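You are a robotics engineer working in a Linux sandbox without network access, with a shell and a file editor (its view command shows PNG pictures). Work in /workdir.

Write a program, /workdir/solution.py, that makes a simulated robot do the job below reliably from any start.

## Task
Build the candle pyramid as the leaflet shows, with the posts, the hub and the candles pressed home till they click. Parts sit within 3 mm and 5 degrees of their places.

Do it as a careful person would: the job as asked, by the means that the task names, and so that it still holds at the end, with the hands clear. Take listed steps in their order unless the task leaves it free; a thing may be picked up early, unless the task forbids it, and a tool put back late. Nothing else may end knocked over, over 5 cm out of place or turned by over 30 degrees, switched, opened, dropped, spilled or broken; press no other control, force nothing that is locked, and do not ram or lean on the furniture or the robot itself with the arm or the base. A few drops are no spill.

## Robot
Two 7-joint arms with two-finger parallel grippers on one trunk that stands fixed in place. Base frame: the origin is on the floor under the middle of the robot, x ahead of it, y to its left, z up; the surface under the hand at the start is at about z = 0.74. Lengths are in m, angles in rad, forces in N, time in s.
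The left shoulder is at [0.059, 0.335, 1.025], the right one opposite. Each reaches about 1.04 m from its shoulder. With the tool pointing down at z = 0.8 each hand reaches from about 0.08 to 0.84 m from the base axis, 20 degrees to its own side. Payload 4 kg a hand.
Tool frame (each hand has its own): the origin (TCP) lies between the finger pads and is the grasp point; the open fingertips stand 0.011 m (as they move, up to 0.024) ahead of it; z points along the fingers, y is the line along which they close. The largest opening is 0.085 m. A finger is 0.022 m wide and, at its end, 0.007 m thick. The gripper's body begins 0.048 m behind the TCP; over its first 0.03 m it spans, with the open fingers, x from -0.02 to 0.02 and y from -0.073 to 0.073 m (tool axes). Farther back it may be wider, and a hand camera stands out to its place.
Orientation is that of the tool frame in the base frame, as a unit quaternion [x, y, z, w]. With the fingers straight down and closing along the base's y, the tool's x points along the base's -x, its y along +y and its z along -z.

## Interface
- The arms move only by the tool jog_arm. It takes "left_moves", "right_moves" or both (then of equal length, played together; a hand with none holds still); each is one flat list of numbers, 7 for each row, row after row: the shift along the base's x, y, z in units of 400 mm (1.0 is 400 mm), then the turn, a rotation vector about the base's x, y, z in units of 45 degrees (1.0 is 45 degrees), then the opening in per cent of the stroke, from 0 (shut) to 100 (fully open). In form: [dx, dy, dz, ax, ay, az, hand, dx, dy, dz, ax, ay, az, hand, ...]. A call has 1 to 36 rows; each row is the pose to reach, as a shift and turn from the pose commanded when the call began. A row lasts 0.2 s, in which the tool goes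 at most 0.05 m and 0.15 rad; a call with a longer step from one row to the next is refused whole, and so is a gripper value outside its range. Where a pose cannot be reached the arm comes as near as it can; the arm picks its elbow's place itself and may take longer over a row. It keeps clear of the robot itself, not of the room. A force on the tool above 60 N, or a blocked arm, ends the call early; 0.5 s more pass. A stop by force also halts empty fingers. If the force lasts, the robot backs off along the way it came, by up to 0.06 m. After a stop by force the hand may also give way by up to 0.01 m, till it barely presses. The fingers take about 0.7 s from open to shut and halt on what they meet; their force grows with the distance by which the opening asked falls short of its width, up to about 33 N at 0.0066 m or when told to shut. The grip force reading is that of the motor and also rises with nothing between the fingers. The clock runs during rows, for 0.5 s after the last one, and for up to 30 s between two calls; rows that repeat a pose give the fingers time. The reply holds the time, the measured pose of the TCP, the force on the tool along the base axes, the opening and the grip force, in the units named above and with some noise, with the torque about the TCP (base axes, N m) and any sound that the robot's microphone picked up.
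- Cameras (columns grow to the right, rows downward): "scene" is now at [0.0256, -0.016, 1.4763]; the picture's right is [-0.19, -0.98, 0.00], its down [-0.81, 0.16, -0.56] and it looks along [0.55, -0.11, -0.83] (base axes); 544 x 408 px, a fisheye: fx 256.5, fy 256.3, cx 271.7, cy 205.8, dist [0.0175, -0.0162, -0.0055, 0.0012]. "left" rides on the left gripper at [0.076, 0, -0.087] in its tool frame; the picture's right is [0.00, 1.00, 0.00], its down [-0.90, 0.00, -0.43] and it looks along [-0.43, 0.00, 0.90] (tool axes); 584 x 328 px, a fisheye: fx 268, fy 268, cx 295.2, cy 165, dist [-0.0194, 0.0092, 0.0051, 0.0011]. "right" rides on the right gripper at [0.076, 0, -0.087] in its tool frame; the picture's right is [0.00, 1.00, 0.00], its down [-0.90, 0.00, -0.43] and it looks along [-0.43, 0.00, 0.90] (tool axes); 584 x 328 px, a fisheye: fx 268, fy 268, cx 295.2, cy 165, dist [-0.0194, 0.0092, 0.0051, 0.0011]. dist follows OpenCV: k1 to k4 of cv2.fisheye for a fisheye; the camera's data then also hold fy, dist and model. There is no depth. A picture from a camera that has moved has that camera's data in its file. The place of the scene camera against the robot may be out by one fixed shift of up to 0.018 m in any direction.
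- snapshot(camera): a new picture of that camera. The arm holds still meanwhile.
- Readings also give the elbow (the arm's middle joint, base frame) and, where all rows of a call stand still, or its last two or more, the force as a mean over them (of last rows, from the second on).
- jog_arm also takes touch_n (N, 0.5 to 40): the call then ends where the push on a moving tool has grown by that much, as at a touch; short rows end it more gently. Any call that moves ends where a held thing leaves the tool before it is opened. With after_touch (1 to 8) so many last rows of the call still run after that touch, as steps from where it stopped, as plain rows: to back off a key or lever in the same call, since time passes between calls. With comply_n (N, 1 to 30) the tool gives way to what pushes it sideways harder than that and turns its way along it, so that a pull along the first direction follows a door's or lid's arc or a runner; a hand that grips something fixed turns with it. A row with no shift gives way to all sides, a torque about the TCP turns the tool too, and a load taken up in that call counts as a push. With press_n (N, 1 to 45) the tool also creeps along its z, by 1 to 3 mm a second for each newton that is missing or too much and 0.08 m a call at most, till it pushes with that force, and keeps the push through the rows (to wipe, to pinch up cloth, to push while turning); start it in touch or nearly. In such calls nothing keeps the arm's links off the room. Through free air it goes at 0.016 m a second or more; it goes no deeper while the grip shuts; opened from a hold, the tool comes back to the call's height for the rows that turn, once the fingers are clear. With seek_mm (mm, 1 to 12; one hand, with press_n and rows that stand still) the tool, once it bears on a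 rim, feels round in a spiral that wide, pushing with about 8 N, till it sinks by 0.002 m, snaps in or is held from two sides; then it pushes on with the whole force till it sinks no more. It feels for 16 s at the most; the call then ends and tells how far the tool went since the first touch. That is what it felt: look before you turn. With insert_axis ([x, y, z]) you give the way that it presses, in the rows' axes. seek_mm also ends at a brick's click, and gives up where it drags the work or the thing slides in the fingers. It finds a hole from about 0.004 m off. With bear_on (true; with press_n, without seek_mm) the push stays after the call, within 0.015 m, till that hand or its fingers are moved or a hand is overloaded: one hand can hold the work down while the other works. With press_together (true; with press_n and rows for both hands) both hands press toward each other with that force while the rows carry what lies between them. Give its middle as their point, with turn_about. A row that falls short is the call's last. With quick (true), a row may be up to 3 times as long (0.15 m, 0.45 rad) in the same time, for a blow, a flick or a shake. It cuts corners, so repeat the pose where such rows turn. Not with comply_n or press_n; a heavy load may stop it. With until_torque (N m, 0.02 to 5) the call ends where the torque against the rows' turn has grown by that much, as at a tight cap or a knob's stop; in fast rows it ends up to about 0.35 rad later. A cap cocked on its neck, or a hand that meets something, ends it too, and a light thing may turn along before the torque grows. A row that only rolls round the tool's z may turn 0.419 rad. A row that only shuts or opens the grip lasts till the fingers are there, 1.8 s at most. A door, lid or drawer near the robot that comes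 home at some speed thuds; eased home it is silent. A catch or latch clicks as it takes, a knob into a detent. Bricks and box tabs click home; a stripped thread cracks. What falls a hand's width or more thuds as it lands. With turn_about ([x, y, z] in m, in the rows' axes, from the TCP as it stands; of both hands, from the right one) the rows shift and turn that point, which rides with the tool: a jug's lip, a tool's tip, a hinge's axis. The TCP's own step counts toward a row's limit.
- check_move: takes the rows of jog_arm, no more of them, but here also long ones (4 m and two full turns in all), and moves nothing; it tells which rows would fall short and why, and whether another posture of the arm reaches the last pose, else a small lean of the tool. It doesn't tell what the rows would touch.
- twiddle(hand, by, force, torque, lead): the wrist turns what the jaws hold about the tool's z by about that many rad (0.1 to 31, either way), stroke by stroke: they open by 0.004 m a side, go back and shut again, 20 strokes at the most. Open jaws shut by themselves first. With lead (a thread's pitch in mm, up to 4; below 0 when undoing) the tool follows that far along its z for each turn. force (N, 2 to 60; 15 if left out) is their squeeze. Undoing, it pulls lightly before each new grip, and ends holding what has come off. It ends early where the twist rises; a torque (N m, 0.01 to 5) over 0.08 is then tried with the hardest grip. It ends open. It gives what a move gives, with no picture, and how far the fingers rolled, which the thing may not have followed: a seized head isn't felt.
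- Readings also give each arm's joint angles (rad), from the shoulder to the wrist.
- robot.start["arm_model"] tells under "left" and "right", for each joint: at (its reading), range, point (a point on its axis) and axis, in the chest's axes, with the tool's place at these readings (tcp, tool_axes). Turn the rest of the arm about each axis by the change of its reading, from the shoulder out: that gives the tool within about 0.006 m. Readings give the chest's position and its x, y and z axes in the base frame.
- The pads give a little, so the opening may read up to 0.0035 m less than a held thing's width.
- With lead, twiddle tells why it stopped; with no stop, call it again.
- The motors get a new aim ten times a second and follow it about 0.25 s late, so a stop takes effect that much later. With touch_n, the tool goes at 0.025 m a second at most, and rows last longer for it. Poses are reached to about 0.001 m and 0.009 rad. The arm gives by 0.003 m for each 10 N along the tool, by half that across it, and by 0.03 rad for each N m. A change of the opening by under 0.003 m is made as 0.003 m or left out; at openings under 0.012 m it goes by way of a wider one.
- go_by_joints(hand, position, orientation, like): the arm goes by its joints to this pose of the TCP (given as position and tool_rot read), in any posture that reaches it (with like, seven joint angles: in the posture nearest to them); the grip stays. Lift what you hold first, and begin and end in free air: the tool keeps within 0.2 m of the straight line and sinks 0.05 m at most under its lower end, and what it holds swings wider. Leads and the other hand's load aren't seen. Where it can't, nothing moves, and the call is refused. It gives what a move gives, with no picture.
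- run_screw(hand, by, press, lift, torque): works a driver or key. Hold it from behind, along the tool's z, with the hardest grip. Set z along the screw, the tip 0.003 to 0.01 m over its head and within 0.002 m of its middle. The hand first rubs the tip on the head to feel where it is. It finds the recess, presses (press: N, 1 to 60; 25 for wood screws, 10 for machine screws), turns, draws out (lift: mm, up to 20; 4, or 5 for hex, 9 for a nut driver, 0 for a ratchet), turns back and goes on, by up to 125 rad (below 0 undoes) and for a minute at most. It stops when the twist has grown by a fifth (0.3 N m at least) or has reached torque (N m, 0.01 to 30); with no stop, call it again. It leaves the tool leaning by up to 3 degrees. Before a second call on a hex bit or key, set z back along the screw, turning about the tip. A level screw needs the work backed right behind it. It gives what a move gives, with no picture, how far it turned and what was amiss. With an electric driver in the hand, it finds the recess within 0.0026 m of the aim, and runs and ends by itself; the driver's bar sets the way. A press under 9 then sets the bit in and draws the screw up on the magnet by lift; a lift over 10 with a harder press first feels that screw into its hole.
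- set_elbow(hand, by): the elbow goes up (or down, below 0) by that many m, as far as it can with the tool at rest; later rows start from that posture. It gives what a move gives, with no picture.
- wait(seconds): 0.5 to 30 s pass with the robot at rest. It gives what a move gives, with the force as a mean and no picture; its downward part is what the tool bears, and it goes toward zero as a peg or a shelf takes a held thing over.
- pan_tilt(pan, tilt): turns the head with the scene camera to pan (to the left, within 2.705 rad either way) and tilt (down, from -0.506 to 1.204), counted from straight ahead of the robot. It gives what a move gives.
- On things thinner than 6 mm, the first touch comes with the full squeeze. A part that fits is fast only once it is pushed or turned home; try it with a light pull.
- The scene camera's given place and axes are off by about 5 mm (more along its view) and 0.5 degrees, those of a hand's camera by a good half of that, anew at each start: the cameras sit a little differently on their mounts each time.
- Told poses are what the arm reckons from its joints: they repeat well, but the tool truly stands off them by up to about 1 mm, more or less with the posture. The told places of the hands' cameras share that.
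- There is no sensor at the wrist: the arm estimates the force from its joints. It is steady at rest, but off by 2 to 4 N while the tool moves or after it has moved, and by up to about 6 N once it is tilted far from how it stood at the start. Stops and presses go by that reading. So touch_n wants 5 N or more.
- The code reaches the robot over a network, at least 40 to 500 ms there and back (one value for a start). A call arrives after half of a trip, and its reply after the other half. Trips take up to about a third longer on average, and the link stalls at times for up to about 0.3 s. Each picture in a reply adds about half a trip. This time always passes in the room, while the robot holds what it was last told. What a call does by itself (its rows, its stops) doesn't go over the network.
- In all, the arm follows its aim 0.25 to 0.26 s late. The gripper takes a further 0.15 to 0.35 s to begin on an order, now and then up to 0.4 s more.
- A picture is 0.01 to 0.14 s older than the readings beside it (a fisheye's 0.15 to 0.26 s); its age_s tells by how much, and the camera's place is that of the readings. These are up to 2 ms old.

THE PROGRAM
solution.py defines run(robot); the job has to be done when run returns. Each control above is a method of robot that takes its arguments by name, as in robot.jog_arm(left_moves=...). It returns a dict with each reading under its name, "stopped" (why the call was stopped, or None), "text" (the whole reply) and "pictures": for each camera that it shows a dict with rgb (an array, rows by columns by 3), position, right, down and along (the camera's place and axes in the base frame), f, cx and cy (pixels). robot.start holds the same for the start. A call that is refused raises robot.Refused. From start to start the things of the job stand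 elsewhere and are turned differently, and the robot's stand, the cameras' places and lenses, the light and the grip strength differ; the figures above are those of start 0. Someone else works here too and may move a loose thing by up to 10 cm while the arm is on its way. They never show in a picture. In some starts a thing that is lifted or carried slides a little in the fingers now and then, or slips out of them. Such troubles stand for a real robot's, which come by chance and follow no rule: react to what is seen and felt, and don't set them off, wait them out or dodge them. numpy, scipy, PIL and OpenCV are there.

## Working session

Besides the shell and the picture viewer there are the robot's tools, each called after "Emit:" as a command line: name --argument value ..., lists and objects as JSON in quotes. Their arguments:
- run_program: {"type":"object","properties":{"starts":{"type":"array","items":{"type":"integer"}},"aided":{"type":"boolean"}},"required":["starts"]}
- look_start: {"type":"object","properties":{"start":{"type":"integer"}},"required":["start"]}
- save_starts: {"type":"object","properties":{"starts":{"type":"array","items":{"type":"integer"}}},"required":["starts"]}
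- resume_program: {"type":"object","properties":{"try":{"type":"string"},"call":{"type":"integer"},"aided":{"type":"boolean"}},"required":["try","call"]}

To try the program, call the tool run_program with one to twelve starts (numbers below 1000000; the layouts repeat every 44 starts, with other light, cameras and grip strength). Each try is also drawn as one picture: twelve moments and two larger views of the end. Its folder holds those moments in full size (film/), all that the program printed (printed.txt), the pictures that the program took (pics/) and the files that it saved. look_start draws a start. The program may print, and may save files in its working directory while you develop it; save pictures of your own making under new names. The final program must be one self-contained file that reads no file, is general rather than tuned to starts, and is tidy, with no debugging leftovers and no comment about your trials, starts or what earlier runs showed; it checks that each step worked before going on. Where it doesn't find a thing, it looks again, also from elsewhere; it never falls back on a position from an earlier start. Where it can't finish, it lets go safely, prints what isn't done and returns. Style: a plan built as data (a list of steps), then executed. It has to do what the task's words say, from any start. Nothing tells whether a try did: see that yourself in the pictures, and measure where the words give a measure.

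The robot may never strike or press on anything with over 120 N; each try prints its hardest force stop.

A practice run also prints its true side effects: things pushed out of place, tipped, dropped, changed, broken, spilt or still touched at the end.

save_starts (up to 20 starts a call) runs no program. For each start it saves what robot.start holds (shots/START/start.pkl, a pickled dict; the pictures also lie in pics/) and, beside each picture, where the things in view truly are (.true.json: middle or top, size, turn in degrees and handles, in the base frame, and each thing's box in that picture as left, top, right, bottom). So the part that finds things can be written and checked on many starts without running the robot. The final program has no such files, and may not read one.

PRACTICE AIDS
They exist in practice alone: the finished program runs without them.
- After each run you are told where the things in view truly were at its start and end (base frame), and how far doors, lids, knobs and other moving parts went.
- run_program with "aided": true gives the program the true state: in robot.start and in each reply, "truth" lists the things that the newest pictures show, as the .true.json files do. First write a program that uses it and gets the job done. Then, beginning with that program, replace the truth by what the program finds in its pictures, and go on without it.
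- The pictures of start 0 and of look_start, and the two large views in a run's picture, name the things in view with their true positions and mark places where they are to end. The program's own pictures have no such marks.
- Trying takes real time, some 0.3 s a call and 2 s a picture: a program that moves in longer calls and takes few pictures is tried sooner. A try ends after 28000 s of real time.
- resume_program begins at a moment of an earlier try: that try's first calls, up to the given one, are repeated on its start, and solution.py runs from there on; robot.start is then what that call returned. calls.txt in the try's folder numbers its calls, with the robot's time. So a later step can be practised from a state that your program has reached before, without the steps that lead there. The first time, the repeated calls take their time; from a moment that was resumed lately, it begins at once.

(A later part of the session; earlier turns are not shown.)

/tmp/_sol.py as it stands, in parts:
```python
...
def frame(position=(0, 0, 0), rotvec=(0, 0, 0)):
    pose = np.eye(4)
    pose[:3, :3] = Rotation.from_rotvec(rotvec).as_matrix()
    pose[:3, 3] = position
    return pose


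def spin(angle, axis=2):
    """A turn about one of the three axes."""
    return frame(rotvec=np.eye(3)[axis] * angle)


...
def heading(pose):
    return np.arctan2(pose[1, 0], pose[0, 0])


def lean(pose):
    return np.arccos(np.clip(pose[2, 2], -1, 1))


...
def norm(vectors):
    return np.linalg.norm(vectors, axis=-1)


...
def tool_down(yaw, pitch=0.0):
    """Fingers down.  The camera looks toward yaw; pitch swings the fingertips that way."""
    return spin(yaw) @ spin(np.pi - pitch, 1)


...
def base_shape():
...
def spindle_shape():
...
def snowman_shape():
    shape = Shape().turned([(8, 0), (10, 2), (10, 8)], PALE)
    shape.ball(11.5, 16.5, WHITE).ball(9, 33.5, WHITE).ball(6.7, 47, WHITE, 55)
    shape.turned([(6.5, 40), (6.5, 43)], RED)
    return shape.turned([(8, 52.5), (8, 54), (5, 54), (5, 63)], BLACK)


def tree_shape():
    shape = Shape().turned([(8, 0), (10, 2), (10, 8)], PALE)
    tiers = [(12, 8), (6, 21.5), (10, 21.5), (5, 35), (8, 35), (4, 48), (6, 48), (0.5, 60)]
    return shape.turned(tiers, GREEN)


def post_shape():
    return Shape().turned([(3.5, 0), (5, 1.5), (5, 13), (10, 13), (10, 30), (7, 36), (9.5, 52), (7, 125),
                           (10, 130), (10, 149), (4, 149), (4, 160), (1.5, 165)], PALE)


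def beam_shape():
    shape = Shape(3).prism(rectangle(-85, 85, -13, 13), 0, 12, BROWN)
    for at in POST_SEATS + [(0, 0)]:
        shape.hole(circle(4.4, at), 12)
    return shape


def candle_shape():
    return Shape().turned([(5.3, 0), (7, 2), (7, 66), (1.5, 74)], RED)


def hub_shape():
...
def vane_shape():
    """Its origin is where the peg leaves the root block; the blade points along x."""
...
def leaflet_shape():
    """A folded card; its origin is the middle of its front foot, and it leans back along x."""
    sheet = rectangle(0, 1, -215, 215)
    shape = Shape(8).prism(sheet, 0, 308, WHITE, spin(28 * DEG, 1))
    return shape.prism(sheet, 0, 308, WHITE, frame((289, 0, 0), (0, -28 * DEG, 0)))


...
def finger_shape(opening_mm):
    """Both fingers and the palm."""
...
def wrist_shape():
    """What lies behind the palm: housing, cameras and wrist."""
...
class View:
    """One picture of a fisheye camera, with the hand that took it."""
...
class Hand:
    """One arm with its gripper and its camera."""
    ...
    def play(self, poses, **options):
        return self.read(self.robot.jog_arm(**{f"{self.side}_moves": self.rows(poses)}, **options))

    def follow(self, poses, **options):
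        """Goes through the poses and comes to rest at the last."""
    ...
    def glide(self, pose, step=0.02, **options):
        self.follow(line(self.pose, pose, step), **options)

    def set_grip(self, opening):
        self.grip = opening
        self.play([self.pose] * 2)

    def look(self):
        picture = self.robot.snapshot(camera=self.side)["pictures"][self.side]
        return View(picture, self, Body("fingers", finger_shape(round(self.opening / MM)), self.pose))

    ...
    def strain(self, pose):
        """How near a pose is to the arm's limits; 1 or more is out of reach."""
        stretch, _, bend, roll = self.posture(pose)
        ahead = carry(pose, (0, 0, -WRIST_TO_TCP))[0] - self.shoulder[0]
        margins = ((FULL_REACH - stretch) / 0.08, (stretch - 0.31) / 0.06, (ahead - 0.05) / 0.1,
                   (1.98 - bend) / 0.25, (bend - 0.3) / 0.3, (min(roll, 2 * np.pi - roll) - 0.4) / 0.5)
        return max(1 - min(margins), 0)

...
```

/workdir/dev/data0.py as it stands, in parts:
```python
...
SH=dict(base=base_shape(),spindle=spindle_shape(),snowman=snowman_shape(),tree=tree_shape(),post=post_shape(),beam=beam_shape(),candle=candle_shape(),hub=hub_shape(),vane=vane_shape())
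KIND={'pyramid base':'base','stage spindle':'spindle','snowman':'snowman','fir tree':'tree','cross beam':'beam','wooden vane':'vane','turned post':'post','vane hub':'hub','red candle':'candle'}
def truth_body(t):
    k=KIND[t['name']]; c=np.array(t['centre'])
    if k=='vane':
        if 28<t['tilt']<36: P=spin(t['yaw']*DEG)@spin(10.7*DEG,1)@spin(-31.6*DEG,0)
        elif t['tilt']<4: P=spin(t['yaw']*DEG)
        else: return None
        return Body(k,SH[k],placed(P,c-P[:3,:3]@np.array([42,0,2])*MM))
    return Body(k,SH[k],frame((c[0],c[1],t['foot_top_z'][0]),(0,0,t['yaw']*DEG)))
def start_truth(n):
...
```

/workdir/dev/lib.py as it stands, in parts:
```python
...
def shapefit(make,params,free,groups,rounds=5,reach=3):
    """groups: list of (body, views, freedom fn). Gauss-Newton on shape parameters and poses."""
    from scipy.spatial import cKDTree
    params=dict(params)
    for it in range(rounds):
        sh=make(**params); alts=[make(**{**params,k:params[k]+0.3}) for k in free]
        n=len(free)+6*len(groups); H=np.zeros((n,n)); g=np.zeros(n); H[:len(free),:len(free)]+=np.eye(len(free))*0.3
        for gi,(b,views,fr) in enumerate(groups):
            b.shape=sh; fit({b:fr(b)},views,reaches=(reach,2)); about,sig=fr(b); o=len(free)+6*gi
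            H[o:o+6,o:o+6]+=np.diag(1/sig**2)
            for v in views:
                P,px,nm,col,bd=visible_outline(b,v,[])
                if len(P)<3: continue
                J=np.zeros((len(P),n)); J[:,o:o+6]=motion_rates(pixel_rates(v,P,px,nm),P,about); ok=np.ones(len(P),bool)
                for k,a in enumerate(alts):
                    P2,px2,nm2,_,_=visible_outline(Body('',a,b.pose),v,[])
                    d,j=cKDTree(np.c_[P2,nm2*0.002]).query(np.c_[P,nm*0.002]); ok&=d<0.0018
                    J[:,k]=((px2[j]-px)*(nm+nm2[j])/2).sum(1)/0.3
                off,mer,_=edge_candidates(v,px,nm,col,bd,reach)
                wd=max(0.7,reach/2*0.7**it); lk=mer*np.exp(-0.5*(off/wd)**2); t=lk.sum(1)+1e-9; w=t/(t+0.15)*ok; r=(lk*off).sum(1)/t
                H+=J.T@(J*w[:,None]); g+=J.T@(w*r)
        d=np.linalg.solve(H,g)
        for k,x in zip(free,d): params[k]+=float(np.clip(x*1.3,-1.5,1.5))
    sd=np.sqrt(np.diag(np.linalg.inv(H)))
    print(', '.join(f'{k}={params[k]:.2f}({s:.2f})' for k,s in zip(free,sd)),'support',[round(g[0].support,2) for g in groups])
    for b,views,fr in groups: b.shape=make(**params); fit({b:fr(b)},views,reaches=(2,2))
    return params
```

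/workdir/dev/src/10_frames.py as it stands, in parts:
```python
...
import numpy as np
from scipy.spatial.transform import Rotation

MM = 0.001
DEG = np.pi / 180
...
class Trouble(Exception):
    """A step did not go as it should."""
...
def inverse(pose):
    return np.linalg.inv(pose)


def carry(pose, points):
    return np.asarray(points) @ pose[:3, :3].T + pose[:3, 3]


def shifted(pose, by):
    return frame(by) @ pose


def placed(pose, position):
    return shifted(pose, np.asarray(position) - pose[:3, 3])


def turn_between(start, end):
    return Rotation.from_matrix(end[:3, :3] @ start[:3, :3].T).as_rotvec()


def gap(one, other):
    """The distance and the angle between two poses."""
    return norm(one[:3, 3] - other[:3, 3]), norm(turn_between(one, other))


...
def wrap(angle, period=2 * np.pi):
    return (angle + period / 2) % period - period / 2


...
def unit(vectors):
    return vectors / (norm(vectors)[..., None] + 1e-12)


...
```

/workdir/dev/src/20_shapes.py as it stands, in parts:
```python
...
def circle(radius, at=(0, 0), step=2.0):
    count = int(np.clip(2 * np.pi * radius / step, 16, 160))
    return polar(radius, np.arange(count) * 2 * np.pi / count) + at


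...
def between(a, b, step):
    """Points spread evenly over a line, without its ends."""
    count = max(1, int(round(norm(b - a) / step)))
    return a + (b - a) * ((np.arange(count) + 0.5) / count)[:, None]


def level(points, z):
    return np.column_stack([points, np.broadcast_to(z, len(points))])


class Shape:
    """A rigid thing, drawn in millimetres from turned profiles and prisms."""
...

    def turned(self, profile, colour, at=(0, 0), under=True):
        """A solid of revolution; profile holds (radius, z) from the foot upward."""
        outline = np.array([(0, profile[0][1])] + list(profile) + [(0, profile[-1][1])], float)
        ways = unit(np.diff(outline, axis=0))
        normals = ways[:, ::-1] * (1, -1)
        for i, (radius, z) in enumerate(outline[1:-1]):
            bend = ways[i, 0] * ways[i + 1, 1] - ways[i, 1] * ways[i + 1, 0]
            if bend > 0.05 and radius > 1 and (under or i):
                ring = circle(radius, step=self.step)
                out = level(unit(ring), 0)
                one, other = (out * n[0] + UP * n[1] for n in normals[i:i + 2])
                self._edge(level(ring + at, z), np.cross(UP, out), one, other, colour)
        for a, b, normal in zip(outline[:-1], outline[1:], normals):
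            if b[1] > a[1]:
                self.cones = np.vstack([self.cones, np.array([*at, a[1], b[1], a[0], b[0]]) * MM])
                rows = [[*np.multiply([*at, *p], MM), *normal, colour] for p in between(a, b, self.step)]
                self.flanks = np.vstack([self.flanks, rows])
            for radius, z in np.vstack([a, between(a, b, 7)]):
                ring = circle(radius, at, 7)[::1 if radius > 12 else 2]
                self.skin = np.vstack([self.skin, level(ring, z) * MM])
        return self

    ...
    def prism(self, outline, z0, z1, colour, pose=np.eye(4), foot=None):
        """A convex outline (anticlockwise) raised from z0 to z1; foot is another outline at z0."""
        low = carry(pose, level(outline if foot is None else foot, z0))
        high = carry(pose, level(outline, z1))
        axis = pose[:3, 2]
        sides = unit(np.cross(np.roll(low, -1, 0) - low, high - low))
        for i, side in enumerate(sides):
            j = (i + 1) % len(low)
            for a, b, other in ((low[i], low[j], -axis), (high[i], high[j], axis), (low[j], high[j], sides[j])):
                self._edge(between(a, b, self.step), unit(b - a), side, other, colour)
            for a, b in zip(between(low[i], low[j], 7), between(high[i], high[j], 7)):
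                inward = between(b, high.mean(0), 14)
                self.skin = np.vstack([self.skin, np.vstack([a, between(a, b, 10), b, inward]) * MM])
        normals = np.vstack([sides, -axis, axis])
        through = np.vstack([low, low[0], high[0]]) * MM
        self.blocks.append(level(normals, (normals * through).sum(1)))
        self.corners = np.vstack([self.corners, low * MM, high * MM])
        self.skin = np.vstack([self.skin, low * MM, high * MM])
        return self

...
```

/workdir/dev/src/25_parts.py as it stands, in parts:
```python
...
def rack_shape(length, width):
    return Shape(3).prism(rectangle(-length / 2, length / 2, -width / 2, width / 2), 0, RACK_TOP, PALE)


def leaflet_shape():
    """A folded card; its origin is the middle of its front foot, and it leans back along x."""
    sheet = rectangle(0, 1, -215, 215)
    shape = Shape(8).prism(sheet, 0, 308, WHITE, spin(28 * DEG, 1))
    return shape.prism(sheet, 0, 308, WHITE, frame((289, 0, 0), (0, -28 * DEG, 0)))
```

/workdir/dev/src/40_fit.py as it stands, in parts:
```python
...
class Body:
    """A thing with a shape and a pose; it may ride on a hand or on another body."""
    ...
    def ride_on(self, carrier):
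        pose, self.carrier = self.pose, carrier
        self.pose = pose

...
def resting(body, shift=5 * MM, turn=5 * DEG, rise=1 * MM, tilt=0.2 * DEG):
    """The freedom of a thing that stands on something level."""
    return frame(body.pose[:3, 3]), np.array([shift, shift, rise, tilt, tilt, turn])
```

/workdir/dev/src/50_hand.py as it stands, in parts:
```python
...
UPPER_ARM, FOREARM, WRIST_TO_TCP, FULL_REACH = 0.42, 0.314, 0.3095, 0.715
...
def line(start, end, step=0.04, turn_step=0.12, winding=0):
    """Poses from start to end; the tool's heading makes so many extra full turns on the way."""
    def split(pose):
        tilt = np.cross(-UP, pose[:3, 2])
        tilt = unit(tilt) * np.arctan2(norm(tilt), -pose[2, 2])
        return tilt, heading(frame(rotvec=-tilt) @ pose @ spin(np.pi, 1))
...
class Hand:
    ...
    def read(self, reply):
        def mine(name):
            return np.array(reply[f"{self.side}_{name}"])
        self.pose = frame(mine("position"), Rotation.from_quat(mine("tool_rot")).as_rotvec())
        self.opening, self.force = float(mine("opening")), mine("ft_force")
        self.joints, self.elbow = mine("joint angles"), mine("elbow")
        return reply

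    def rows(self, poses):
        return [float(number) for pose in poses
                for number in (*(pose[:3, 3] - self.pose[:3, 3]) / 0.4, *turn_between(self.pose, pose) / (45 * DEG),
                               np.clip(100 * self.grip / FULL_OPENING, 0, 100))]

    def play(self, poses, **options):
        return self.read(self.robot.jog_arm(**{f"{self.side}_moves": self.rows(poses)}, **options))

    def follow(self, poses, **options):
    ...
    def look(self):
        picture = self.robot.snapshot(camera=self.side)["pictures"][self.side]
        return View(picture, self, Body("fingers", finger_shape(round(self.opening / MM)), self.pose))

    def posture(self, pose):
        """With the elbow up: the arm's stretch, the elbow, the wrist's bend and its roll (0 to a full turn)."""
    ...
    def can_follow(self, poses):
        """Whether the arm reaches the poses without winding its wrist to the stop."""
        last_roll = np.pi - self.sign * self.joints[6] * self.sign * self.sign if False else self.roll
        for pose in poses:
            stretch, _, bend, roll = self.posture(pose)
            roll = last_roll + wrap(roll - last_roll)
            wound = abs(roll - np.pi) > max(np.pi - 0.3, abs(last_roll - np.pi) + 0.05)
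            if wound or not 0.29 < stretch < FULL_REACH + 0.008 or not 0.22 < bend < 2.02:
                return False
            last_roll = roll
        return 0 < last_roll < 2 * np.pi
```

```bash
cd /workdir/dev; python3 - <<'E'
p='src/50_hand.py'; s=open(p).read()
s=s.replace('''        last_roll = np.pi - self.sign * self.joints[6] * self.sign * self.sign if False else self.roll
''','''        true_roll = np.pi - self.sign * self.joints[6]
        last_roll = true_roll + wrap(self.posture(self.pose)[3] - true_roll)
''')
s=s.replace('''        return self.read(self.robot.jog_arm(**{f"{self.side}_moves": self.rows(poses)}, **options))
''','''        reply = self.read(self.robot.jog_arm(**{f"{self.side}_moves": self.rows(poses)}, **options))
        dev_move(self, poses, options, reply)  #DEV
        return reply
''')
s=s.replace('''        return View(picture, self, Body("fingers", finger_shape(round(self.opening / MM)), self.pose))
''','''        view = View(picture, self, Body("fingers", finger_shape(round(self.opening / MM)), self.pose))
        dev_view(view, picture)  #DEV
        return view
''')
s=s.replace('''        picture = self.robot.snapshot(camera=self.side)["pictures"][self.side]
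''','''        reply = self.robot.snapshot(camera=self.side)
        DEV["truth"] = reply.get("truth")  #DEV
        picture = reply["pictures"][self.side]
''')
open(p,'w').write(s)
p='src/10_frames.py'; s=open(p).read()
s=s.replace("from scipy.spatial.transform","from scipy.spatial import cKDTree\nfrom scipy.spatial.transform")
open(p,'w').write(s)
p='src/20_shapes.py'; s=open(p).read()
s=s.replace('''            for radius, z in np.vstack([a, between(a, b, 7)]):
                ring = circle(radius, at, 7)[::1 if radius > 12 else 2]
                self.skin = np.vstack([self.skin, level(ring, z) * MM])
''','''            for radius, z in np.vstack([a, between(a, b, 6)]):
                self._cover(level(circle(radius, at, 6), z))
''')
s=s.replace('''            for a, b in zip(between(low[i], low[j], 7), between(high[i], high[j], 7)):
                inward = between(b, high.mean(0), 14)
                self.skin = np.vstack([self.skin, np.vstack([a, between(a, b, 10), b, inward]) * MM])
''','''            spacing = 2.5 * self.step
            pairs = zip(between(low[i], low[j], spacing), between(high[i], high[j], spacing))
            self._cover(np.vstack([np.vstack([a, between(a, b, spacing), b, between(b, high.mean(0), spacing)])
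                                   for a, b in pairs] + [low[i], high[i]]))
''')
s=s.replace('''        self.skin = np.vstack([self.skin, low * MM, high * MM])
''','')
s=s.replace('''    def turned(self''','''    def _cover(self, points):
        skin = np.vstack([self.skin, points * MM])
        self.skin = skin[np.unique(np.rint(skin / (4 * MM)), axis=0, return_index=True)[1]]

    def turned(self''')
open(p,'w').write(s)
p='src/25_parts.py'; s=open(p).read()
s=s.replace("Shape(8).prism(sheet","Shape(6).prism(sheet")
open(p,'w').write(s)
E
cat > src/05_dev.py <<'E'
E
rm src/05_dev.py
cat > src/15_dev.py <<'E'
import pickle, time  #DEV
np.set_printoptions(suppress=True, linewidth=200, precision=1)  #DEV
DEV = dict(views=[], truth=None, time=0, scene=None)  #DEV
def note(*a):  #DEV
    print(f"[{DEV['time']:.0f}]", *[f"{x:.2f}" if isinstance(x, (float, np.floating)) else x for x in a])  #DEV
def show(pose):  #DEV
    return f"{pose[:3, 3] * 1000}{Rotation.from_matrix(pose[:3, :3]).as_euler('ZYX', degrees=True)}"  #DEV
def diff(a, b):  #DEV
    return f"{(b[:3, 3] - a[:3, 3]) * 1000}{turn_between(a, b) / DEG}"  #DEV
def dev_move(hand, poses, options, reply):  #DEV
    DEV["time"] = reply["time"]  #DEV
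    extra = [l for l in reply["text"].split("\n") if not l.startswith(("left_", "right_", "chest", "head", "time", "truth"))]  #DEV
    note("   mv", hand.side[0], len(poses), hand.pose[:3, 3] * 1000, "err", diff(poses[-1], hand.pose), "w", hand.opening * 1000, "F", hand.force, options or "", reply["stopped"] or "", *[e[:300] for e in extra if "joints allow" not in e])  #DEV
def dev_view(view, picture):  #DEV
    view.index = len(DEV["views"])  #DEV
    DEV["views"].append(dict(picture, hand=view.hand.side, tool=view.fingers.pose, opening=view.hand.opening, truth=DEV["truth"], tag="", rgb=cv2.imencode(".png", picture["rgb"])[1]))  #DEV
    dev_state()  #DEV
def dev_state(tag=None):  #DEV
    v = DEV["views"][-1]  #DEV
    v["tag"] = tag or v["tag"]  #DEV
    scene = DEV["scene"]  #DEV
    if scene:  #DEV
        v["bodies"] = [(b.name, b.pose) for b in scene.bodies]  #DEV
        v["mount"] = [h.mount_error for h in scene.hands if h.side == v["hand"]][0]  #DEV
def dev_save():  #DEV
    pickle.dump(DEV["views"], open("log.pkl", "wb"))  #DEV
E
cat > src/60_room.py <<'E'
# ---------------------------------------------------------------- keeping clear

def distance_outside(blocks, points):
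    return min((points @ planes[:, :3].T - planes[:, 3]).max(1).min(initial=0.05) for planes in blocks)


class Room:
    """The things that a hand has to keep clear of."""

    def __init__(self, bodies, floor):
        self.points = np.vstack([body.points() for body in bodies])
        self.tree = cKDTree(self.points)
        self.floor = floor

    def clearance(self, pose, opening):
        """The room left at the finger pads, at the rest of the hand, and above the table."""
        fingers, wrist = finger_shape(round(opening / MM)), wrist_shape()
        local = carry(inverse(pose), self.points)
        near = local[(np.abs(local - (0.01, 0, -0.17)) < (0.125, 0.115, 0.23)).all(1)]
        return (distance_outside(fingers.blocks[0:4:2], near),
                distance_outside(fingers.blocks[1:4:2] + fingers.blocks[4:] + wrist.blocks, near),
                carry(pose, np.vstack([fingers.corners, wrist.corners]))[:, 2].min() - self.floor)

    def crowding(self, pose, opening):
        """A cost for how tightly the hand stands at its work."""
        pads, rest, table = self.clearance(pose, opening)
        if pads < 1 * MM or rest < 4 * MM or table < 0.5 * MM:
            return np.inf
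        return 2 * max(1 - pads / (6 * MM), 0) ** 2 + 3 * max(1 - rest / (25 * MM), 0) ** 2

    def leeway(self, hand, pose):
        """The least room left around a hand and its load."""
        least = min(self.clearance(pose, hand.grip if hand.load is None else hand.opening))
        if hand.load is None:
            return least
        points = carry(pose @ hand.load.local, hand.load.shape.skin[::2])
        nearest = self.tree.query(points, distance_upper_bound=0.05)[0].min() - 2 * MM
        return min(least, nearest, points[:, 2].min() - self.floor)

    def route(self, hand, goal):
        """Poses that take a hand to a goal, over and around what stands in the way."""
        start = hand.pose
        ends = [self.leeway(hand, start), self.leeway(hand, goal)]

        def lifted(pose, height, inward):
            pose = placed(pose, (*pose[:2, 3], max(height, pose[2, 3])))
            toward = unit((hand.shoulder - pose[:3, 3]) * (1, 1, 0))
            pose = shifted(pose, toward * inward)
            for _ in range(20):
                if hand.posture(pose)[0] > FULL_REACH - 5 * MM:
                    pose = shifted(pose, toward * 0.015)
            return pose

        def is_clear(poses):
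            for pose in poses:
                away = [sum(np.multiply(gap(pose, end), (1, 0.05))) for end in (start, goal)]
                if self.leeway(hand, pose) < min(0.022, *(np.subtract(ends, 2 * MM) + np.multiply(away, 0.1))):
                    return False
            return True

        low = min(start[2, 3], goal[2, 3])
        ways = [(rise + 2 * inward, low + rise, inward) for rise in np.arange(0, 0.42, 0.035) for inward in (0, 0.08, 0.18)]
        for _, height, inward in sorted(ways):
            up, over = lifted(start, height, inward), lifted(goal, height, inward)
            for winding in (0, 1, -1):
                legs = [line(start, up, 0.03), line(up, over, winding=winding), line(over, goal, 0.03)]
                if hand.can_follow(sum(legs, [])):
                    if is_clear(line(start, up, 0.015) + line(up, over, 0.02, 0.1, winding) + line(over, goal, 0.015)):
                        return legs[0] + [up] + legs[1] + [over] + legs[2]
                    break
        raise Trouble(f"there is no free way for the {hand.side} hand")


E
cat > build.py <<'E'
import glob,sys,re
fs=sorted(glob.glob('/workdir/dev/src/*.py'))
s=''.join(open(f).read() for f in fs)
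if len(sys.argv)>1 and sys.argv[1]=='final':
    s=''.join(l for l in s.splitlines(True) if not l.rstrip().endswith('#DEV'))
elif len(sys.argv)>1: s+=''.join(open(f).read() for f in sys.argv[1:])
s=s.rstrip('\n')+'\n'
compile(s,'solution.py','exec'); open('/workdir/solution.py','w').write(s); print(s.count('\n'),'lines')
E
cat > t16.py <<'E'
from lib import *
t=time.time()
for f in (base_shape,spindle_shape,snowman_shape,post_shape,beam_shape,hub_shape,vane_shape,leaflet_shape,lambda:rack_shape(250,70),wrist_shape,lambda:finger_shape(20)):
    s=f(); print(len(s.skin),len(s.edges),round(time.time()-t,2))
E
python3 t16.py
```

```text
2726 1079 0.06
1109 647 0.09
340 918 0.11
510 217 0.12
362 328 0.13
482 399 0.13
306 510 0.15
1841 992 0.16
968 452 0.16
176 120 0.17
135 74 0.18
```

```bash
cd /workdir/dev; cat > p1.py <<'E'

Kind = namedtuple("Kind", "shape grip_at width spins pitches entry")
ROUND = np.arange(24) * 15 * DEG
KINDS = {
    "spindle": Kind(spindle_shape(), (0, 0, 175), 8, ROUND, (0, 15, 30), 16),
    "snowman": Kind(snowman_shape(), (0, 0, 48), 18, ROUND, (10, 20, 30), 8),
    "tree": Kind(tree_shape(), (0, 0, 42), 20, ROUND, (10, 20, 30), 8),
    "post": Kind(post_shape(), (0, 0, 150), 20, ROUND, (0, 15), 13),
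    "beam": Kind(beam_shape(), (0, 0, 25.5), 26, (0, np.pi), (0,), 55),
    "candle": Kind(candle_shape(), (0, 0, 68), 14, ROUND, (0, 15), 14),
    "hub": Kind(hub_shape(), (0, 0, 44.5), 17, ROUND, (0,), 15),
    "vane": Kind(vane_shape(), (13, 0, 27), 12, (0,), (0, 12, -12, 24), 13),
}
NAMES={'pyramid base':'base','stage spindle':'spindle','snowman':'snowman','fir tree':'tree','cross beam':'beam','wooden vane':'vane','turned post':'post','vane hub':'hub','red candle':'candle'}
class Scene:
    def __init__(s, robot):
        s.robot=robot; s.hands=[Hand(robot,'left'),Hand(robot,'right')]; s.bodies=[]; s.floor=0.74; DEV['scene']=s
    def named(s,n): return [b for b in s.bodies if b.name==n]
    def room(s,hand,*without):
        other=[h for h in s.hands if h is not hand][0]
        return Room([b for b in s.bodies if b not in without and b is not hand.load]+[Body('arm',wrist_shape(),other.pose)],s.floor)
    def travel(s,hand,pose): hand.follow(s.room(hand).route(hand,pose))
    def park(s,hand):
        goal=placed(tool_down(hand.sign*60*DEG),(0.36,hand.sign*0.56,1.08))
        if gap(hand.pose,goal)[0]>0.01: s.travel(hand,goal)
    def use(s,hand):
        for h in s.hands:
            if h is not hand: s.park(h)
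        dz=hand.posture(hand.pose)[1][2]-hand.elbow[2]
        if dz>0.02: hand.read(s.robot.set_elbow(hand=hand.side,by=float(dz))); note('elbow',dz,hand.posture(hand.pose)[1][2]-hand.elbow[2])
def aim_at(point,yaw,pitch,dist):
    t=tool_down(yaw,pitch); c=t@CAMERA_IN_TOOL
    return placed(t,np.array(point)-c[:3,2]*dist-c[:3,3])
def truth(name):
    return [(t['centre'],t['yaw'],t['tilt'],t['foot_top_z']) for t in DEV['truth'] if NAMES.get(t['name'])==name]
def plan(s,part,seats):
    k=KINDS[part.name]; best=(np.inf,)
    for hand in s.hands:
        room=s.room(hand,part); room=Room([b for b in s.bodies if b is not part],s.floor)
        for pitch in k.pitches:
            g=frame(np.array(k.grip_at)*MM)@tool_down(0,pitch*DEG)
            def cheapest(poses,opening):
                top=(np.inf,None)
                for c,i in sorted((hand.strain(p)**2*4+lean(p@spin(np.pi,0))*0.5+norm(p[:2,3]-hand.shoulder[:2])+0.1*abs(hand.posture(p)[3]-np.pi),i) for i,p in enumerate(poses) if hand.strain(p)<1):
                    if c>=top[0]: break
                    c+=max(room.crowding(poses[i],opening),room.crowding(shifted(poses[i],UP*0.03),opening))
                    if c<top[0]: top=(c,i)
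                return top
            picks=[part.pose@spin(a)@g for a in k.spins]; goals=[(j,seat@spin(a)@g) for j,seat in enumerate(seats) for a in k.spins]
            c2,j=cheapest([p for _,p in goals],(k.width+10)*MM)
            for extra,pen in ((22,0),(14,0.5),(8,1.5)):
                c1,i=cheapest(picks,(k.width+extra)*MM)
                if c1+c2+pen<best[0]: best=(c1+c2+pen,hand,inverse(part.pose)@picks[i],(k.width+extra)*MM,*goals[j],pitch)
    if not np.isfinite(best[0]): raise Trouble('no grasp '+part.name)
    note('plan',part.name,best[0],best[1].side,'pitch',best[-1],'open',best[3]*1000)
    return best[1:-1]
def report(tag,b,before): note(tag,b.name,diff(before,b.pose),'sup',b.support,b.contrast,b.seen,'sd',np.sqrt(np.diag(b.spread))*[1000,1000,1000,57,57,57]); dev_state(tag+' '+b.name)
def pick(s,part,seats):
    k=KINDS[part.name]; hand,grasp,opening,j,goal=plan(s,part,seats); s.use(hand); hand.grip=opening
    pre=part.pose@grasp@frame((0,0,-0.055)); s.travel(hand,pre); V=[hand.look()]
    if part.name=='vane':
        hand.glide(pre@frame((0,0.04,-0.02))); V.append(hand.look()); hand.glide(pre@frame((0,-0.04,-0.02))); V.append(hand.look())
    b=part.pose
    fr=(frame(carry(part.pose,(0.03,0,0))),np.array([4*MM]*3+[6*DEG]*3)) if part.name=='vane' else resting(part,tilt=1*DEG if part.name in('spindle','post','candle') else .2*DEG,turn=3*DEG if part.name in ('beam','hub','spindle') else 1e-4)
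    fit({part:fr},V,s.bodies); report('pre',part,b)
    hand.glide(part.pose@grasp@frame((0,0,-0.04))); hand.glide(part.pose@grasp,touch_n=10); hand.set_grip(0)
    part.ride_on(hand); hand.load=part; part.local=inverse(grasp)
    hand.glide(shifted(hand.pose,UP*0.035),0.01)
    return hand,j,goal
def onto(part,seat):
    k=KINDS[part.name]
    return min((seat@spin(a) for a in (k.spins if len(k.spins)<5 else [heading(inverse(seat)@part.pose)])),key=lambda p:gap(p,part.pose)[1])
def held(hand): return hand.pose,np.array([1.5*MM,.4*MM,1.5*MM,.4*DEG,2*DEG,.5*DEG])
def place(s,part,host,seats,click,host_fr,side=0):
    k=KINDS[part.name]; hand,j,goal=pick(s,part,[host.pose@x for x in seats]); seat=seats.pop(j)
    at=lambda h:shifted(onto(part,host.pose@seat),UP*h*MM)@inverse(part.local)
    s.travel(hand,shifted(goal,UP*(k.entry+22)*MM))
    V=[]
    if side:
        p=hand.pose
        for y in (side,-side): hand.glide(p@frame((0,y,0))); V.append(hand.look())
        b=host.pose; fit({host:host_fr(host)},V,s.bodies,reaches=(5,3,2)); report('host',host,b)
        b=part.pose; fit({part:held(hand)},V[-1:],s.bodies,reaches=(5,3,2)); report('held',part,b)
        hand.glide(at(k.entry+10))
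    else:
        for h in (k.entry+22,k.entry+8):
            hand.glide(at(h)); V=[hand.look()]; b,c=part.pose,host.pose
            fit({part:held(hand),host:host_fr(host)},V,s.bodies,reaches=(5,3,2)); report('host',host,c); report('held',part,b)
    hand.glide(at(k.entry+4)); hand.glide(at(k.entry+4))
    hand.play(line(hand.pose,at(-8),0.002)[:36],touch_n=6); note('TOUCH',part.name,diff(onto(part,host.pose@seat),part.pose))
    if click:
        for f in (10,20,30,45):
            r=hand.play([hand.pose]*6,press_n=f,insert_axis=[0,0,-1]); note('PRESS',f,diff(onto(part,host.pose@seat),part.pose))
            if 'click' in r['text']: break
    hand.set_grip((k.width+10)*MM); hand.load=None; part.ride_on(host); part.pose=onto(part,host.pose@seat)
    hand.glide(shifted(hand.pose,UP*0.06)); hand.look(); dev_state('after '+part.name); note('TRUTH',truth(part.name)[:3],'model',show(part.pose))
def run(robot):
    try: go(robot)
    finally: dev_save()
def go(robot):
    s=Scene(robot); B=s.bodies
    def add(n,x,y,z=0.74,yaw=0,shape=None): B.append(Body(n,shape or KINDS[n].shape,frame((x,y,z),(0,0,yaw*DEG)))); return B[-1]
    base=add('base',.5976,-.113,yaw=97.8,shape=base_shape()); spindle=add('spindle',.772,.177,yaw=-163); add('snowman',.412,.009); add('tree',.424,.243); add('tree',.382,.122)
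    beam=add('beam',.351,-.116,yaw=88); add('post',.61,.27,.745); add('post',.61,.215,.745); hub=add('hub',.513,.103,yaw=173)
    for i in range(4): add('candle',.498-i*.003,.35-i*.045,.744)
    add('rack',.609,.177,yaw=90,shape=rack_shape(250,70)); add('rack',.493,.283,yaw=86.5,shape=rack_shape(175,44)); add('rack',.382,-.34,yaw=90,shape=rack_shape(170,51)); add('rack',.53,-.335,yaw=90,shape=rack_shape(170,51))
    add('leaflet',.753,-.183,yaw=-1.2,shape=leaflet_shape()); add('vane',.381,-.40,.762)
    for x,y,yaw in ((.618,-.307,-131),(.48,-.531,-70),(.391,-.516,-86),(.683,-.462,-140)):
        P=spin(yaw*DEG)@spin(10.7*DEG,1)@spin(-31.6*DEG,0); add('vane',0,0).pose=placed(P,np.array([x,y,.747])-P[:3,:3]@np.array([42,0,2])*MM)
    for hand in s.hands:
        s.use(hand); V=[]
        for yaw,pitch,d in ((20,0,.3),(80,10,.24),(140,-5,.2),(200,-15,.22),(260,0,.27)):
            s.travel(hand,aim_at(carry(base.pose,(0,0,.024)),hand.sign*yaw*DEG,pitch*DEG,d)); V.append(hand.look())
        b=base.pose; fit({base:resting(base,rise=.01*MM)},V,B,mount=np.array([3*MM]*3+[.3*DEG]*3)); report('cal',base,b); note('mount',diff(np.eye(4),hand.mount_error))
    flat=lambda b:resting(b,shift=1.5*MM,turn=1*DEG,rise=.2*MM,tilt=.05*DEG)
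    top=lambda b:(b.pose,np.array([.5*MM,.5*MM,.5*MM,1.5*DEG,1.5*DEG,5*DEG]))
    hubf=lambda b:(b.pose,np.array([1.5*MM,1.5*MM,1*MM,.7*DEG,.7*DEG,8*DEG]))
    S=lambda pts,z:[frame(np.array([*p,z])*MM) for p in pts]
    place(s,spindle,base,S([(0,0)],10),False,flat,0.0)
    hand=s.hands[0]; V=[]
    for yaw in (30,110):
        s.travel(hand,aim_at(carry(spindle.pose,(0,0,.1)),yaw*DEG,15*DEG,.24)); V.append(hand.look())
    res=[]
    for a in range(0,120,10):
        c=Body('s',spindle.shape,spindle.pose@spin(a*DEG)); fit({c:(c.pose,np.array([.5*MM,.5*MM,4*MM,2*DEG,2*DEG,5*DEG]))},V,[base]); res.append((c.support,a,c))
    c=max(res)[2]; b=spindle.pose; spindle.pose=c.pose; note('spindle',diff(b,c.pose),c.support)
    rings=S(RING_SEATS,22)
    for p in s.named('tree')+s.named('snowman'): place(s,p,spindle,rings,False,top)
    seats=S(POST_SEATS,11)
    for p in s.named('post'): place(s,p,base,seats,True,flat)
    DEV['s']=s
    place(s,beam,base,S([(0,0)],160),False,flat,0.035)
    seats=S(CUP_SEATS,24)
    for p in s.named('candle'): place(s,p,base,seats,True,flat)
    place(s,hub,base,S([(0,0)],198),True,flat,0.06)
    seats=[spin(k*60*DEG)@frame((VANE_RADIUS*MM,0,.020)) for k in range(6)]
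    for p in s.named('vane'): place(s,p,hub,seats,False,hubf)
E
python3 build.py p1.py
```

```text
957 lines
```

Emit:
run_program --starts '[0]' --aided true

```text
start 0: the program crashed; ended at 8 s after 3 calls; force stops 0; side effects: none; picture: runs/008_start0/film.png
truly, at the start (base frame, m): pyramid base middle [0.598, -0.113, 0.759], turned -82.0 degrees; stage spindle middle [0.772, 0.177, 0.841], turned -163.0 degrees; snowman middle [0.412, 0.009, 0.771], turned -18.0 degrees; fir tree middle [0.424, 0.243, 0.77], turned 26.0 degrees; fir tree middle [0.382, 0.122, 0.77], turned -101.0 degrees; cross beam middle [0.351, -0.116, 0.746], turned 88.0 degrees; wooden vane middle [0.411, -0.267, 0.759], turned 114.0 degrees; wooden vane middle [0.391, -0.516, 0.747], turned -86.0 degrees; wooden vane middle [0.423, -0.4, 0.764], turned 0.0 degrees; wooden vane middle [0.48, -0.531, 0.747], turned -70.0 degrees; wooden vane middle [0.618, -0.307, 0.747], turned -131.0 degrees; wooden vane middle [0.683, -0.462, 0.747], turned -140.0 degrees; turned post middle [0.61, 0.27, 0.827], turned -90.0 degrees; turned post middle [0.61, 0.215, 0.827], turned -90.0 degrees; vane hub middle [0.513, 0.103, 0.758], turned 173.0 degrees; red candle middle [0.498, 0.35, 0.781], turned -94.0 degrees
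truly, at the end (base frame, m): pyramid base middle [0.598, -0.113, 0.759], turned -82.0 degrees; stage spindle middle [0.772, 0.177, 0.841], turned -163.0 degrees; snowman middle [0.412, 0.009, 0.771], turned -18.0 degrees; fir tree middle [0.424, 0.243, 0.77], turned 26.0 degrees; fir tree middle [0.382, 0.122, 0.77], turned -101.0 degrees; cross beam middle [0.351, -0.116, 0.746], turned 88.0 degrees; wooden vane middle [0.411, -0.267, 0.759], turned 114.0 degrees; wooden vane middle [0.391, -0.516, 0.747], turned -86.0 degrees; wooden vane middle [0.423, -0.4, 0.764], turned 0.0 degrees; wooden vane middle [0.48, -0.531, 0.747], turned -70.0 degrees; wooden vane middle [0.618, -0.307, 0.747], turned -131.0 degrees; wooden vane middle [0.683, -0.462, 0.747], turned -140.0 degrees; turned post middle [0.61, 0.27, 0.827], turned -90.0 degrees; turned post middle [0.61, 0.215, 0.827], turned -90.0 degrees; vane hub middle [0.513, 0.103, 0.758], turned 173.0 degrees; red candle middle [0.498, 0.35, 0.781], turned -94.0 degrees
[4]    mv r 17 [ 359.7 -559.8 1080.3] err [-0.3  0.2  0.3][ 0.1 -0.2 -0. ] w 85.10 F [ 1.4  2.4 -0.1]  
[8]    mv l 16 [ 546.2 -131.5  948.7] err [-0.5  0.1 -0.1][0.2 0.  0. ] w 85.10 F [ 0.2  0.1 -0.7]  
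Traceback (most recent call last):
  File "solution.py", line 918, in run
    try: go(robot)
         ~~^^^^^^^
  File "solution.py", line 933, in go
    s.travel(hand,aim_at(carry(base.pose,(0,0,.024)),hand.sign*yaw*DEG,pitch*DEG,d)); V.append(hand.look())
    ~~~~~~~~^^^^^^^^^^^^^^^^^^^^^^^^^^^^^^^^^^^^^^^^^^^^^^^^^^^^^^^^^^^^^^^^^^^^^^^^
  File "solution.py", line 842, in travel
    def travel(s,hand,pose): hand.follow(s.room(hand).route(hand,pose))
                                         ~~~~~~~~~~~~~~~~~~^^^^^^^^^^^
  File "solution.py", line 818, in route
    raise Trouble(f"there is no free way for the {hand.side} hand")
<run_path>.Trouble: there is no free way for the left hand
```

```bash
cd /workdir/dev; cat > mock.py <<'E'
import pickle,sys,numpy as np,runpy,os
from scipy.spatial.transform import Rotation as R
class Mock:
    class Refused(Exception): pass
    def __init__(s,n):
        s.start=pickle.load(open(f'/workdir/shots/{n}/start.pkl','rb')); s.st={k:v for k,v in s.start.items() if k not in('pictures','arm_model')}; s.st['text']=''
        s.G=runpy.run_path('/workdir/solution.py'); s.h={k:s.G['Hand'](s,k) for k in ('left','right')}
    def jog_arm(s,left_moves=None,right_moves=None,**k):
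        for side,m in (('left',left_moves),('right',right_moves)):
            if m is None: continue
            m=np.reshape(m,(-1,7)); assert len(m)<=36
            p0=np.array(s.st[side+'_position']); R0=R.from_quat(s.st[side+'_tool_rot']); pl,Rl=p0,R0; h=s.h[side]
            for r in m:
                p=p0+r[:3]*.4; Q=R.from_rotvec(r[3:6]*np.pi/4)*R0
                assert np.linalg.norm(p-pl)<=.05 and (Q*Rl.inv()).magnitude()<=.15,(np.linalg.norm(p-pl),(Q*Rl.inv()).magnitude()); pl,Rl=p,Q
                T=s.G['frame'](p,Q.as_rotvec()); _,el,_,ro=h.posture(T); q=list(s.st[side+' _'[1]+'joint angles']); last=np.pi-h.sign*q[6]
                ro=np.clip(last+s.G['wrap'](ro-last),.2,6.08); q[6]=(np.pi-ro)*h.sign; s.st[side+'_joint angles']=q
            s.st[side+'_position']=p; s.st[side+'_tool_rot']=Q.as_quat(); s.st[side+'_elbow']=el; s.st[side+'_opening']=max(m[-1,6]*.00085,.014); s.st['time']+=len(m)*.2+.7
        return dict(s.st)
    def set_elbow(s,**k): return dict(s.st)
    def wait(s,**k): return dict(s.st)
    def snapshot(s,camera):
        p=dict(s.start['pictures'][camera]); T=s.G['frame'](s.st[camera+'_position'],R.from_quat(s.st[camera+'_tool_rot']).as_rotvec())@s.G['CAMERA_IN_TOOL']
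        p.update(rgb=np.full_like(p['rgb'],90),position=T[:3,3],right=T[:3,0],down=T[:3,1],along=T[:3,2]); return dict(pictures={camera:p},truth=[])
if __name__=='__main__':
    os.makedirs('/tmp/mock',exist_ok=True); os.chdir('/tmp/mock'); m=Mock(int(sys.argv[1])); m.G['run'](m)
E
python3 - <<'E'
p='p1.py'; s=open(p).read()
s=s.replace('''def truth(name):''','''def view_pose(s,hand,point,yaw,pitch,dist):
    room=s.room(hand)
    o=sorted((abs(dy)/40+abs(dp)/15+abs(dd)/.05,dy,dp,dd) for dy in range(-180,180,15) for dp in (0,10,-10,20,-20,-30,-40) for dd in (0,.04,-.04,.08))
    for _,dy,dp,dd in o:
        p=aim_at(point,yaw+dy*DEG,pitch+dp*DEG,dist+dd)
        if hand.strain(p)<0.8 and room.leeway(hand,p)>0.025: note('view',dy,dp,dd); return p
def truth(name):''')
s=s.replace("s.travel(hand,aim_at(","s.travel(hand,view_pose(s,hand,")
open(p,'w').write(s)
E
python3 build.py p1.py; time python3 mock.py 0 2>&1 | grep -v " mv " | grep -E "plan|view|Error|Trouble|line" | head -60
```

```text
963 lines
[4] view 0 10 0
[8] view -60 0 0
[10] view 0 0 0
[17] view 0 0 0
[21] view 0 10 0
[34] view 0 0 0
[39] view 0 0 0
[43] view 0 0 0
[47] view 0 0 0
[51] view 0 0 0
[55] plan spindle 2.36 left pitch 30 open 30.00
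[106] view -15 0 0
[109] view -90 0 0
[111] plan tree 2.79 right pitch 30 open 42.00
[147] plan tree 3.26 right pitch 30 open 42.00
  File "/workdir/dev/mock.py", line 26, in <module>
  File "/workdir/solution.py", line 924, in run
  File "/workdir/solution.py", line 954, in go
  File "/workdir/solution.py", line 901, in place
  File "/workdir/solution.py", line 885, in pick
    k=KINDS[part.name]; hand,grasp,opening,j,goal=plan(s,part,seats); s.use(hand); hand.grip=opening
  File "/workdir/solution.py", line 880, in plan
    if not np.isfinite(best[0]): raise Trouble('no grasp '+part.name)
<run_path>.Trouble: no grasp snowman
real	0m7.245s
user	0m7.071s
sys	0m0.195s
```

```bash
cd /workdir/dev; python3 - <<'E'
p='p1.py'; s=open(p).read()
s=s.replace('''def run(robot):''','''def turn(s,hand,rotor,angle):
    k=KINDS[rotor.name]; room=s.room(hand,rotor); best=(np.inf,)
    for pitch in (0,10,20,30):
        for a in ROUND:
            g=rotor.pose@frame(np.array(k.grip_at)*MM)@spin(a)@tool_down(0,pitch*DEG); ab=frame(rotor.pose[:3,3])
            arc=[ab@spin(t)@inverse(ab)@g for t in np.linspace(0,angle,int(abs(angle)/0.1)+2)]
            c=max(hand.strain(p) for p in arc)+pitch/100
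            if c<best[0]: best=(c,arc)
    arc=best[1]; s.use(hand); hand.grip=0.035; note('turn',angle/DEG,best[0])
    s.travel(hand,shifted(arc[0],UP*0.07)); hand.glide(arc[0],touch_n=10); hand.set_grip(0); hand.follow(arc[1:]); hand.set_grip(0.035)
    rotor.pose=ab@spin(angle)@inverse(ab)@rotor.pose; hand.glide(shifted(hand.pose,UP*0.07)); hand.look(); note('TRUTH',truth(rotor.name),show(rotor.pose))
def run(robot):''')
s=s.replace('''    for p in s.named('tree')+s.named('snowman'): place(s,p,spindle,rings,False,top)
''','''    for p in s.named('tree')+s.named('snowman'):
        a=min((wrap(150*DEG-heading(spindle.pose)-np.arctan2(r[1,3],r[0,3])) for r in rings),key=abs)
        if abs(a)>40*DEG: turn(s,hand,spindle,a)
        place(s,p,spindle,rings,False,top)
''')
s=s.replace('''    for p in s.named('vane'): place(s,p,hub,seats,False,hubf)''','''    for p in s.named('vane'):
        try: plan(s,p,[hub.pose@x for x in seats])
        except Trouble: turn(s,s.hands[1],hub,60*DEG)
        place(s,p,hub,seats,False,hubf)''')
s=s.replace("ROUND, (0,), 15","ROUND, (0,15), 15").replace("(0, np.pi), (0,), 55","(0, np.pi), (0,15,-15), 55")
open(p,'w').write(s)
E
python3 build.py p1.py; time python3 mock.py 0 2>&1 | grep -v " mv " | grep -E "plan|turn|Error|Trouble|line" | head -60
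```

```text
980 lines
[55] plan spindle 2.36 left pitch 30 open 30.00
[111] plan tree 2.79 right pitch 30 open 42.00
  File "/workdir/dev/mock.py", line 26, in <module>
  File "/workdir/solution.py", line 935, in run
  File "/workdir/solution.py", line 967, in go
    if abs(a)>40*DEG: turn(s,hand,spindle,a)
  File "/workdir/solution.py", line 931, in turn
    arc=best[1]; s.use(hand); hand.grip=0.035; note('turn',angle/DEG,best[0])
  File "/workdir/solution.py", line 848, in use
  File "/workdir/solution.py", line 845, in park
  File "/workdir/solution.py", line 842, in travel
  File "/workdir/solution.py", line 818, in route
    raise Trouble(f"there is no free way for the {hand.side} hand")
<run_path>.Trouble: there is no free way for the right hand
real	0m5.338s
user	0m5.186s
sys	0m0.193s
```

```bash
cd /workdir/dev; cat > t17.py <<'E'
import mock,sys,os,io,contextlib,traceback,numpy as np
os.chdir('/tmp/mock'); m=mock.Mock(0); o=io.StringIO()
try:
    with contextlib.redirect_stdout(o): m.G['run'](m)
except Exception:
    tb=sys.exc_info()[2]
    while tb.tb_next: tb=tb.tb_next
    L=tb.tb_frame.f_locals; G=tb.tb_frame.f_globals; h=L['hand']; r=L['self']; print(L['ends'],G['show'](h.pose),h.posture(h.pose),h.joints)
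    for _,ht,inw in sorted(L['ways'])[:12]:
        up,over=L['lifted'](L['start'],ht,inw),L['lifted'](L['goal'],ht,inw); line=G['line']
        for w in (0,1,-1):
            P=line(L['start'],up,.015)+line(up,over,.02,.1,w)+line(over,L['goal'])
            if h.can_follow(P): print(round(ht,2),inw,w,[round(r.leeway(h,p)*1000) for p in P[:22]])
E
python3 t17.py
```

```text
[np.float64(0.0085556084010702), np.float64(0.05)] [583.6 -86.5 866. ][117.8  30.  180. ] (np.float64(0.6044385260032238), array([ 0.3, -0.1,  1.3]), np.float64(1.2208810256806197), np.float64(4.253299746040182)) [-0.2  0.5 -0.9  1.4  0.4  1.4  1.1]
0.87 0 0 [9, -3, -5, -10, -5, 9, 24, 38, 50, 50, 50, 50, 50, 50, 50, 50, 50, 50, 50, 50, 50, 50]
0.9 0 0 [9, 9, 11, -3, -3, -10, 5, 19, 34, 49, 50, 50, 50, 50, 50, 50, 50, 50, 50, 50, 50, 50]
0.94 0 0 [9, 11, 11, 11, 11, -2, -3, 12, 19, 27, 42, 50, 50, 50, 50, 50, 50, 50, 50, 50, 50, 50]
0.97 0 0 [9, 11, 11, 11, 11, 11, 13, 5, 8, 20, 32, 47, 50, 50, 50, 50, 50, 50, 50, 50, 50, 50]
1.01 0 0 [9, 11, 11, 11, 11, 11, 13, 14, 26, 50, 35, 32, 37, 48, 50, 50, 50, 50, 50, 50, 50, 50]
0.87 0.08 0 [3, 4, 9, 16, 19, 27, 32, 45, 50, 50, 50, 50, 50, 50, 50, 50, 50, 50, 50, 50, 50, 50]
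1.04 0 0 [9, 11, 11, 11, 11, 11, 13, 18, 30, 50, 50, 50, 50, 50, 50, 50, 50, 50, 50, 50, 50, 50]
0.9 0.08 0 [3, 4, 12, 17, 19, 26, 39, 50, 50, 50, 50, 50, 50, 50, 50, 50, 50, 50, 50, 50, 50, 50]
1.08 0 0 [9, 11, 11, 11, 11, 11, 13, 21, 34, 50, 50, 50, 50, 50, 50, 50, 50, 50, 50, 50, 50, 50]
0.94 0.08 0 [3, 2, 8, 11, 17, 19, 22, 33, 48, 50, 50, 50, 50, 50, 50, 50, 50, 50, 50, 50, 50, 50]
1.11 0 0 [9, 11, 11, 11, 11, 11, 13, 17, 29, 50, 50, 50, 50, 50, 50, 50, 50, 50, 50, 50, 50, 50]
0.97 0.08 0 [4, 4, 6, 9, 13, 20, 30, 40, 50, 50, 50, 50, 50, 50, 50, 50, 50, 50, 50, 50, 50, 50]
```

```bash
cd /workdir/dev; python3 - <<'E'
p='src/60_room.py'; s=open(p).read()
s=s.replace('''                away = [sum(np.multiply(gap(pose, end), (1, 0.05))) for end in (start, goal)]
''','''                away = [norm(pose[:2, 3] - end[:2, 3]) + 0.05 * gap(pose, end)[1] for end in (start, goal)]
''')
open(p,'w').write(s)
E
python3 build.py p1.py; time python3 mock.py 0 2>&1 | grep -v " mv " | grep -E "plan|turn|Error|Trouble|line" | head -60
```

```text
980 lines
[55] plan spindle 2.36 left pitch 30 open 30.00
[111] plan tree 2.79 right pitch 30 open 42.00
[152] turn -87.80 1.20
  File "/workdir/dev/mock.py", line 26, in <module>
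  File "/workdir/solution.py", line 935, in run
  File "/workdir/solution.py", line 967, in go
    if abs(a)>40*DEG: turn(s,hand,spindle,a)
  File "/workdir/solution.py", line 932, in turn
  File "/workdir/solution.py", line 842, in travel
  File "/workdir/solution.py", line 818, in route
    raise Trouble(f"there is no free way for the {hand.side} hand")
<run_path>.Trouble: there is no free way for the left hand
real	0m5.455s
user	0m5.331s
sys	0m0.211s
```

```bash
cd /workdir/dev; python3 - <<'E'
p='p1.py'; s=open(p).read()
s=s.replace('''room=s.room(hand,rotor); best=(np.inf,)
    for pitch in (0,10,20,30):''','''best=(np.inf,)
    for hand,pitch in [(h,p) for h in s.hands for p in (0,10,20,30)]:''').replace("if c<best[0]: best=(c,arc)\n    arc=best[1]","if c<best[0]: best=(c,arc,hand)\n    hand=best[2]; arc=best[1]")
open(p,'w').write(s)
E
python3 build.py p1.py; time python3 mock.py 0 2>&1 | grep -v " mv " | grep -E "plan|turn|Error|Trouble|line" | head -60
```

```text
980 lines
[55] plan spindle 2.36 left pitch 30 open 30.00
[111] plan tree 2.79 right pitch 30 open 42.00
[147] turn -87.80 0.00
[165] plan tree 2.61 right pitch 30 open 42.00
[198] turn -120.00 0.00
[215] plan snowman 2.55 right pitch 30 open 40.00
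[246] plan post 1.78 left pitch 15 open 42.00
[290] plan post 5.54 left pitch 15 open 42.00
  File "/workdir/dev/mock.py", line 26, in <module>
  File "/workdir/solution.py", line 935, in run
  File "/workdir/solution.py", line 970, in go
  File "/workdir/solution.py", line 903, in place
  File "/workdir/solution.py", line 842, in travel
  File "/workdir/solution.py", line 818, in route
    raise Trouble(f"there is no free way for the {hand.side} hand")
<run_path>.Trouble: there is no free way for the left hand
real	0m10.471s
user	0m9.658s
sys	0m0.263s
```

```bash
cd /workdir/dev; python3 - <<'E'
p='p1.py'; s=open(p).read()
s=s.replace("hand.strain(p)**2*4+","hand.strain(shifted(p,UP*(k.entry+22)*MM))**2*4+").replace("if hand.strain(p)<1):","if max(hand.strain(p),hand.strain(shifted(p,UP*(k.entry+22)*MM)))<1):").replace("20, ROUND, (0, 15), 13","20, ROUND, (0, 15,30), 13")
open(p,'w').write(s)
E
python3 build.py p1.py; time python3 mock.py 0 2>&1 | grep -v " mv " | grep -E "plan|turn|Error|Trouble|line" | head -60
```

```text
980 lines
[55] plan spindle 2.39 left pitch 30 open 30.00
[110] plan tree 2.79 right pitch 30 open 42.00
[145] turn -117.80 0.00
[161] plan tree 2.61 right pitch 30 open 42.00
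[202] plan snowman 2.55 right pitch 30 open 40.00
  File "/workdir/dev/mock.py", line 26, in <module>
  File "/workdir/solution.py", line 935, in run
  File "/workdir/solution.py", line 968, in go
  File "/workdir/solution.py", line 901, in place
  File "/workdir/solution.py", line 886, in pick
  File "/workdir/solution.py", line 842, in travel
  File "/workdir/solution.py", line 818, in route
    raise Trouble(f"there is no free way for the {hand.side} hand")
<run_path>.Trouble: there is no free way for the right hand
real	0m8.437s
user	0m8.059s
sys	0m0.242s
```

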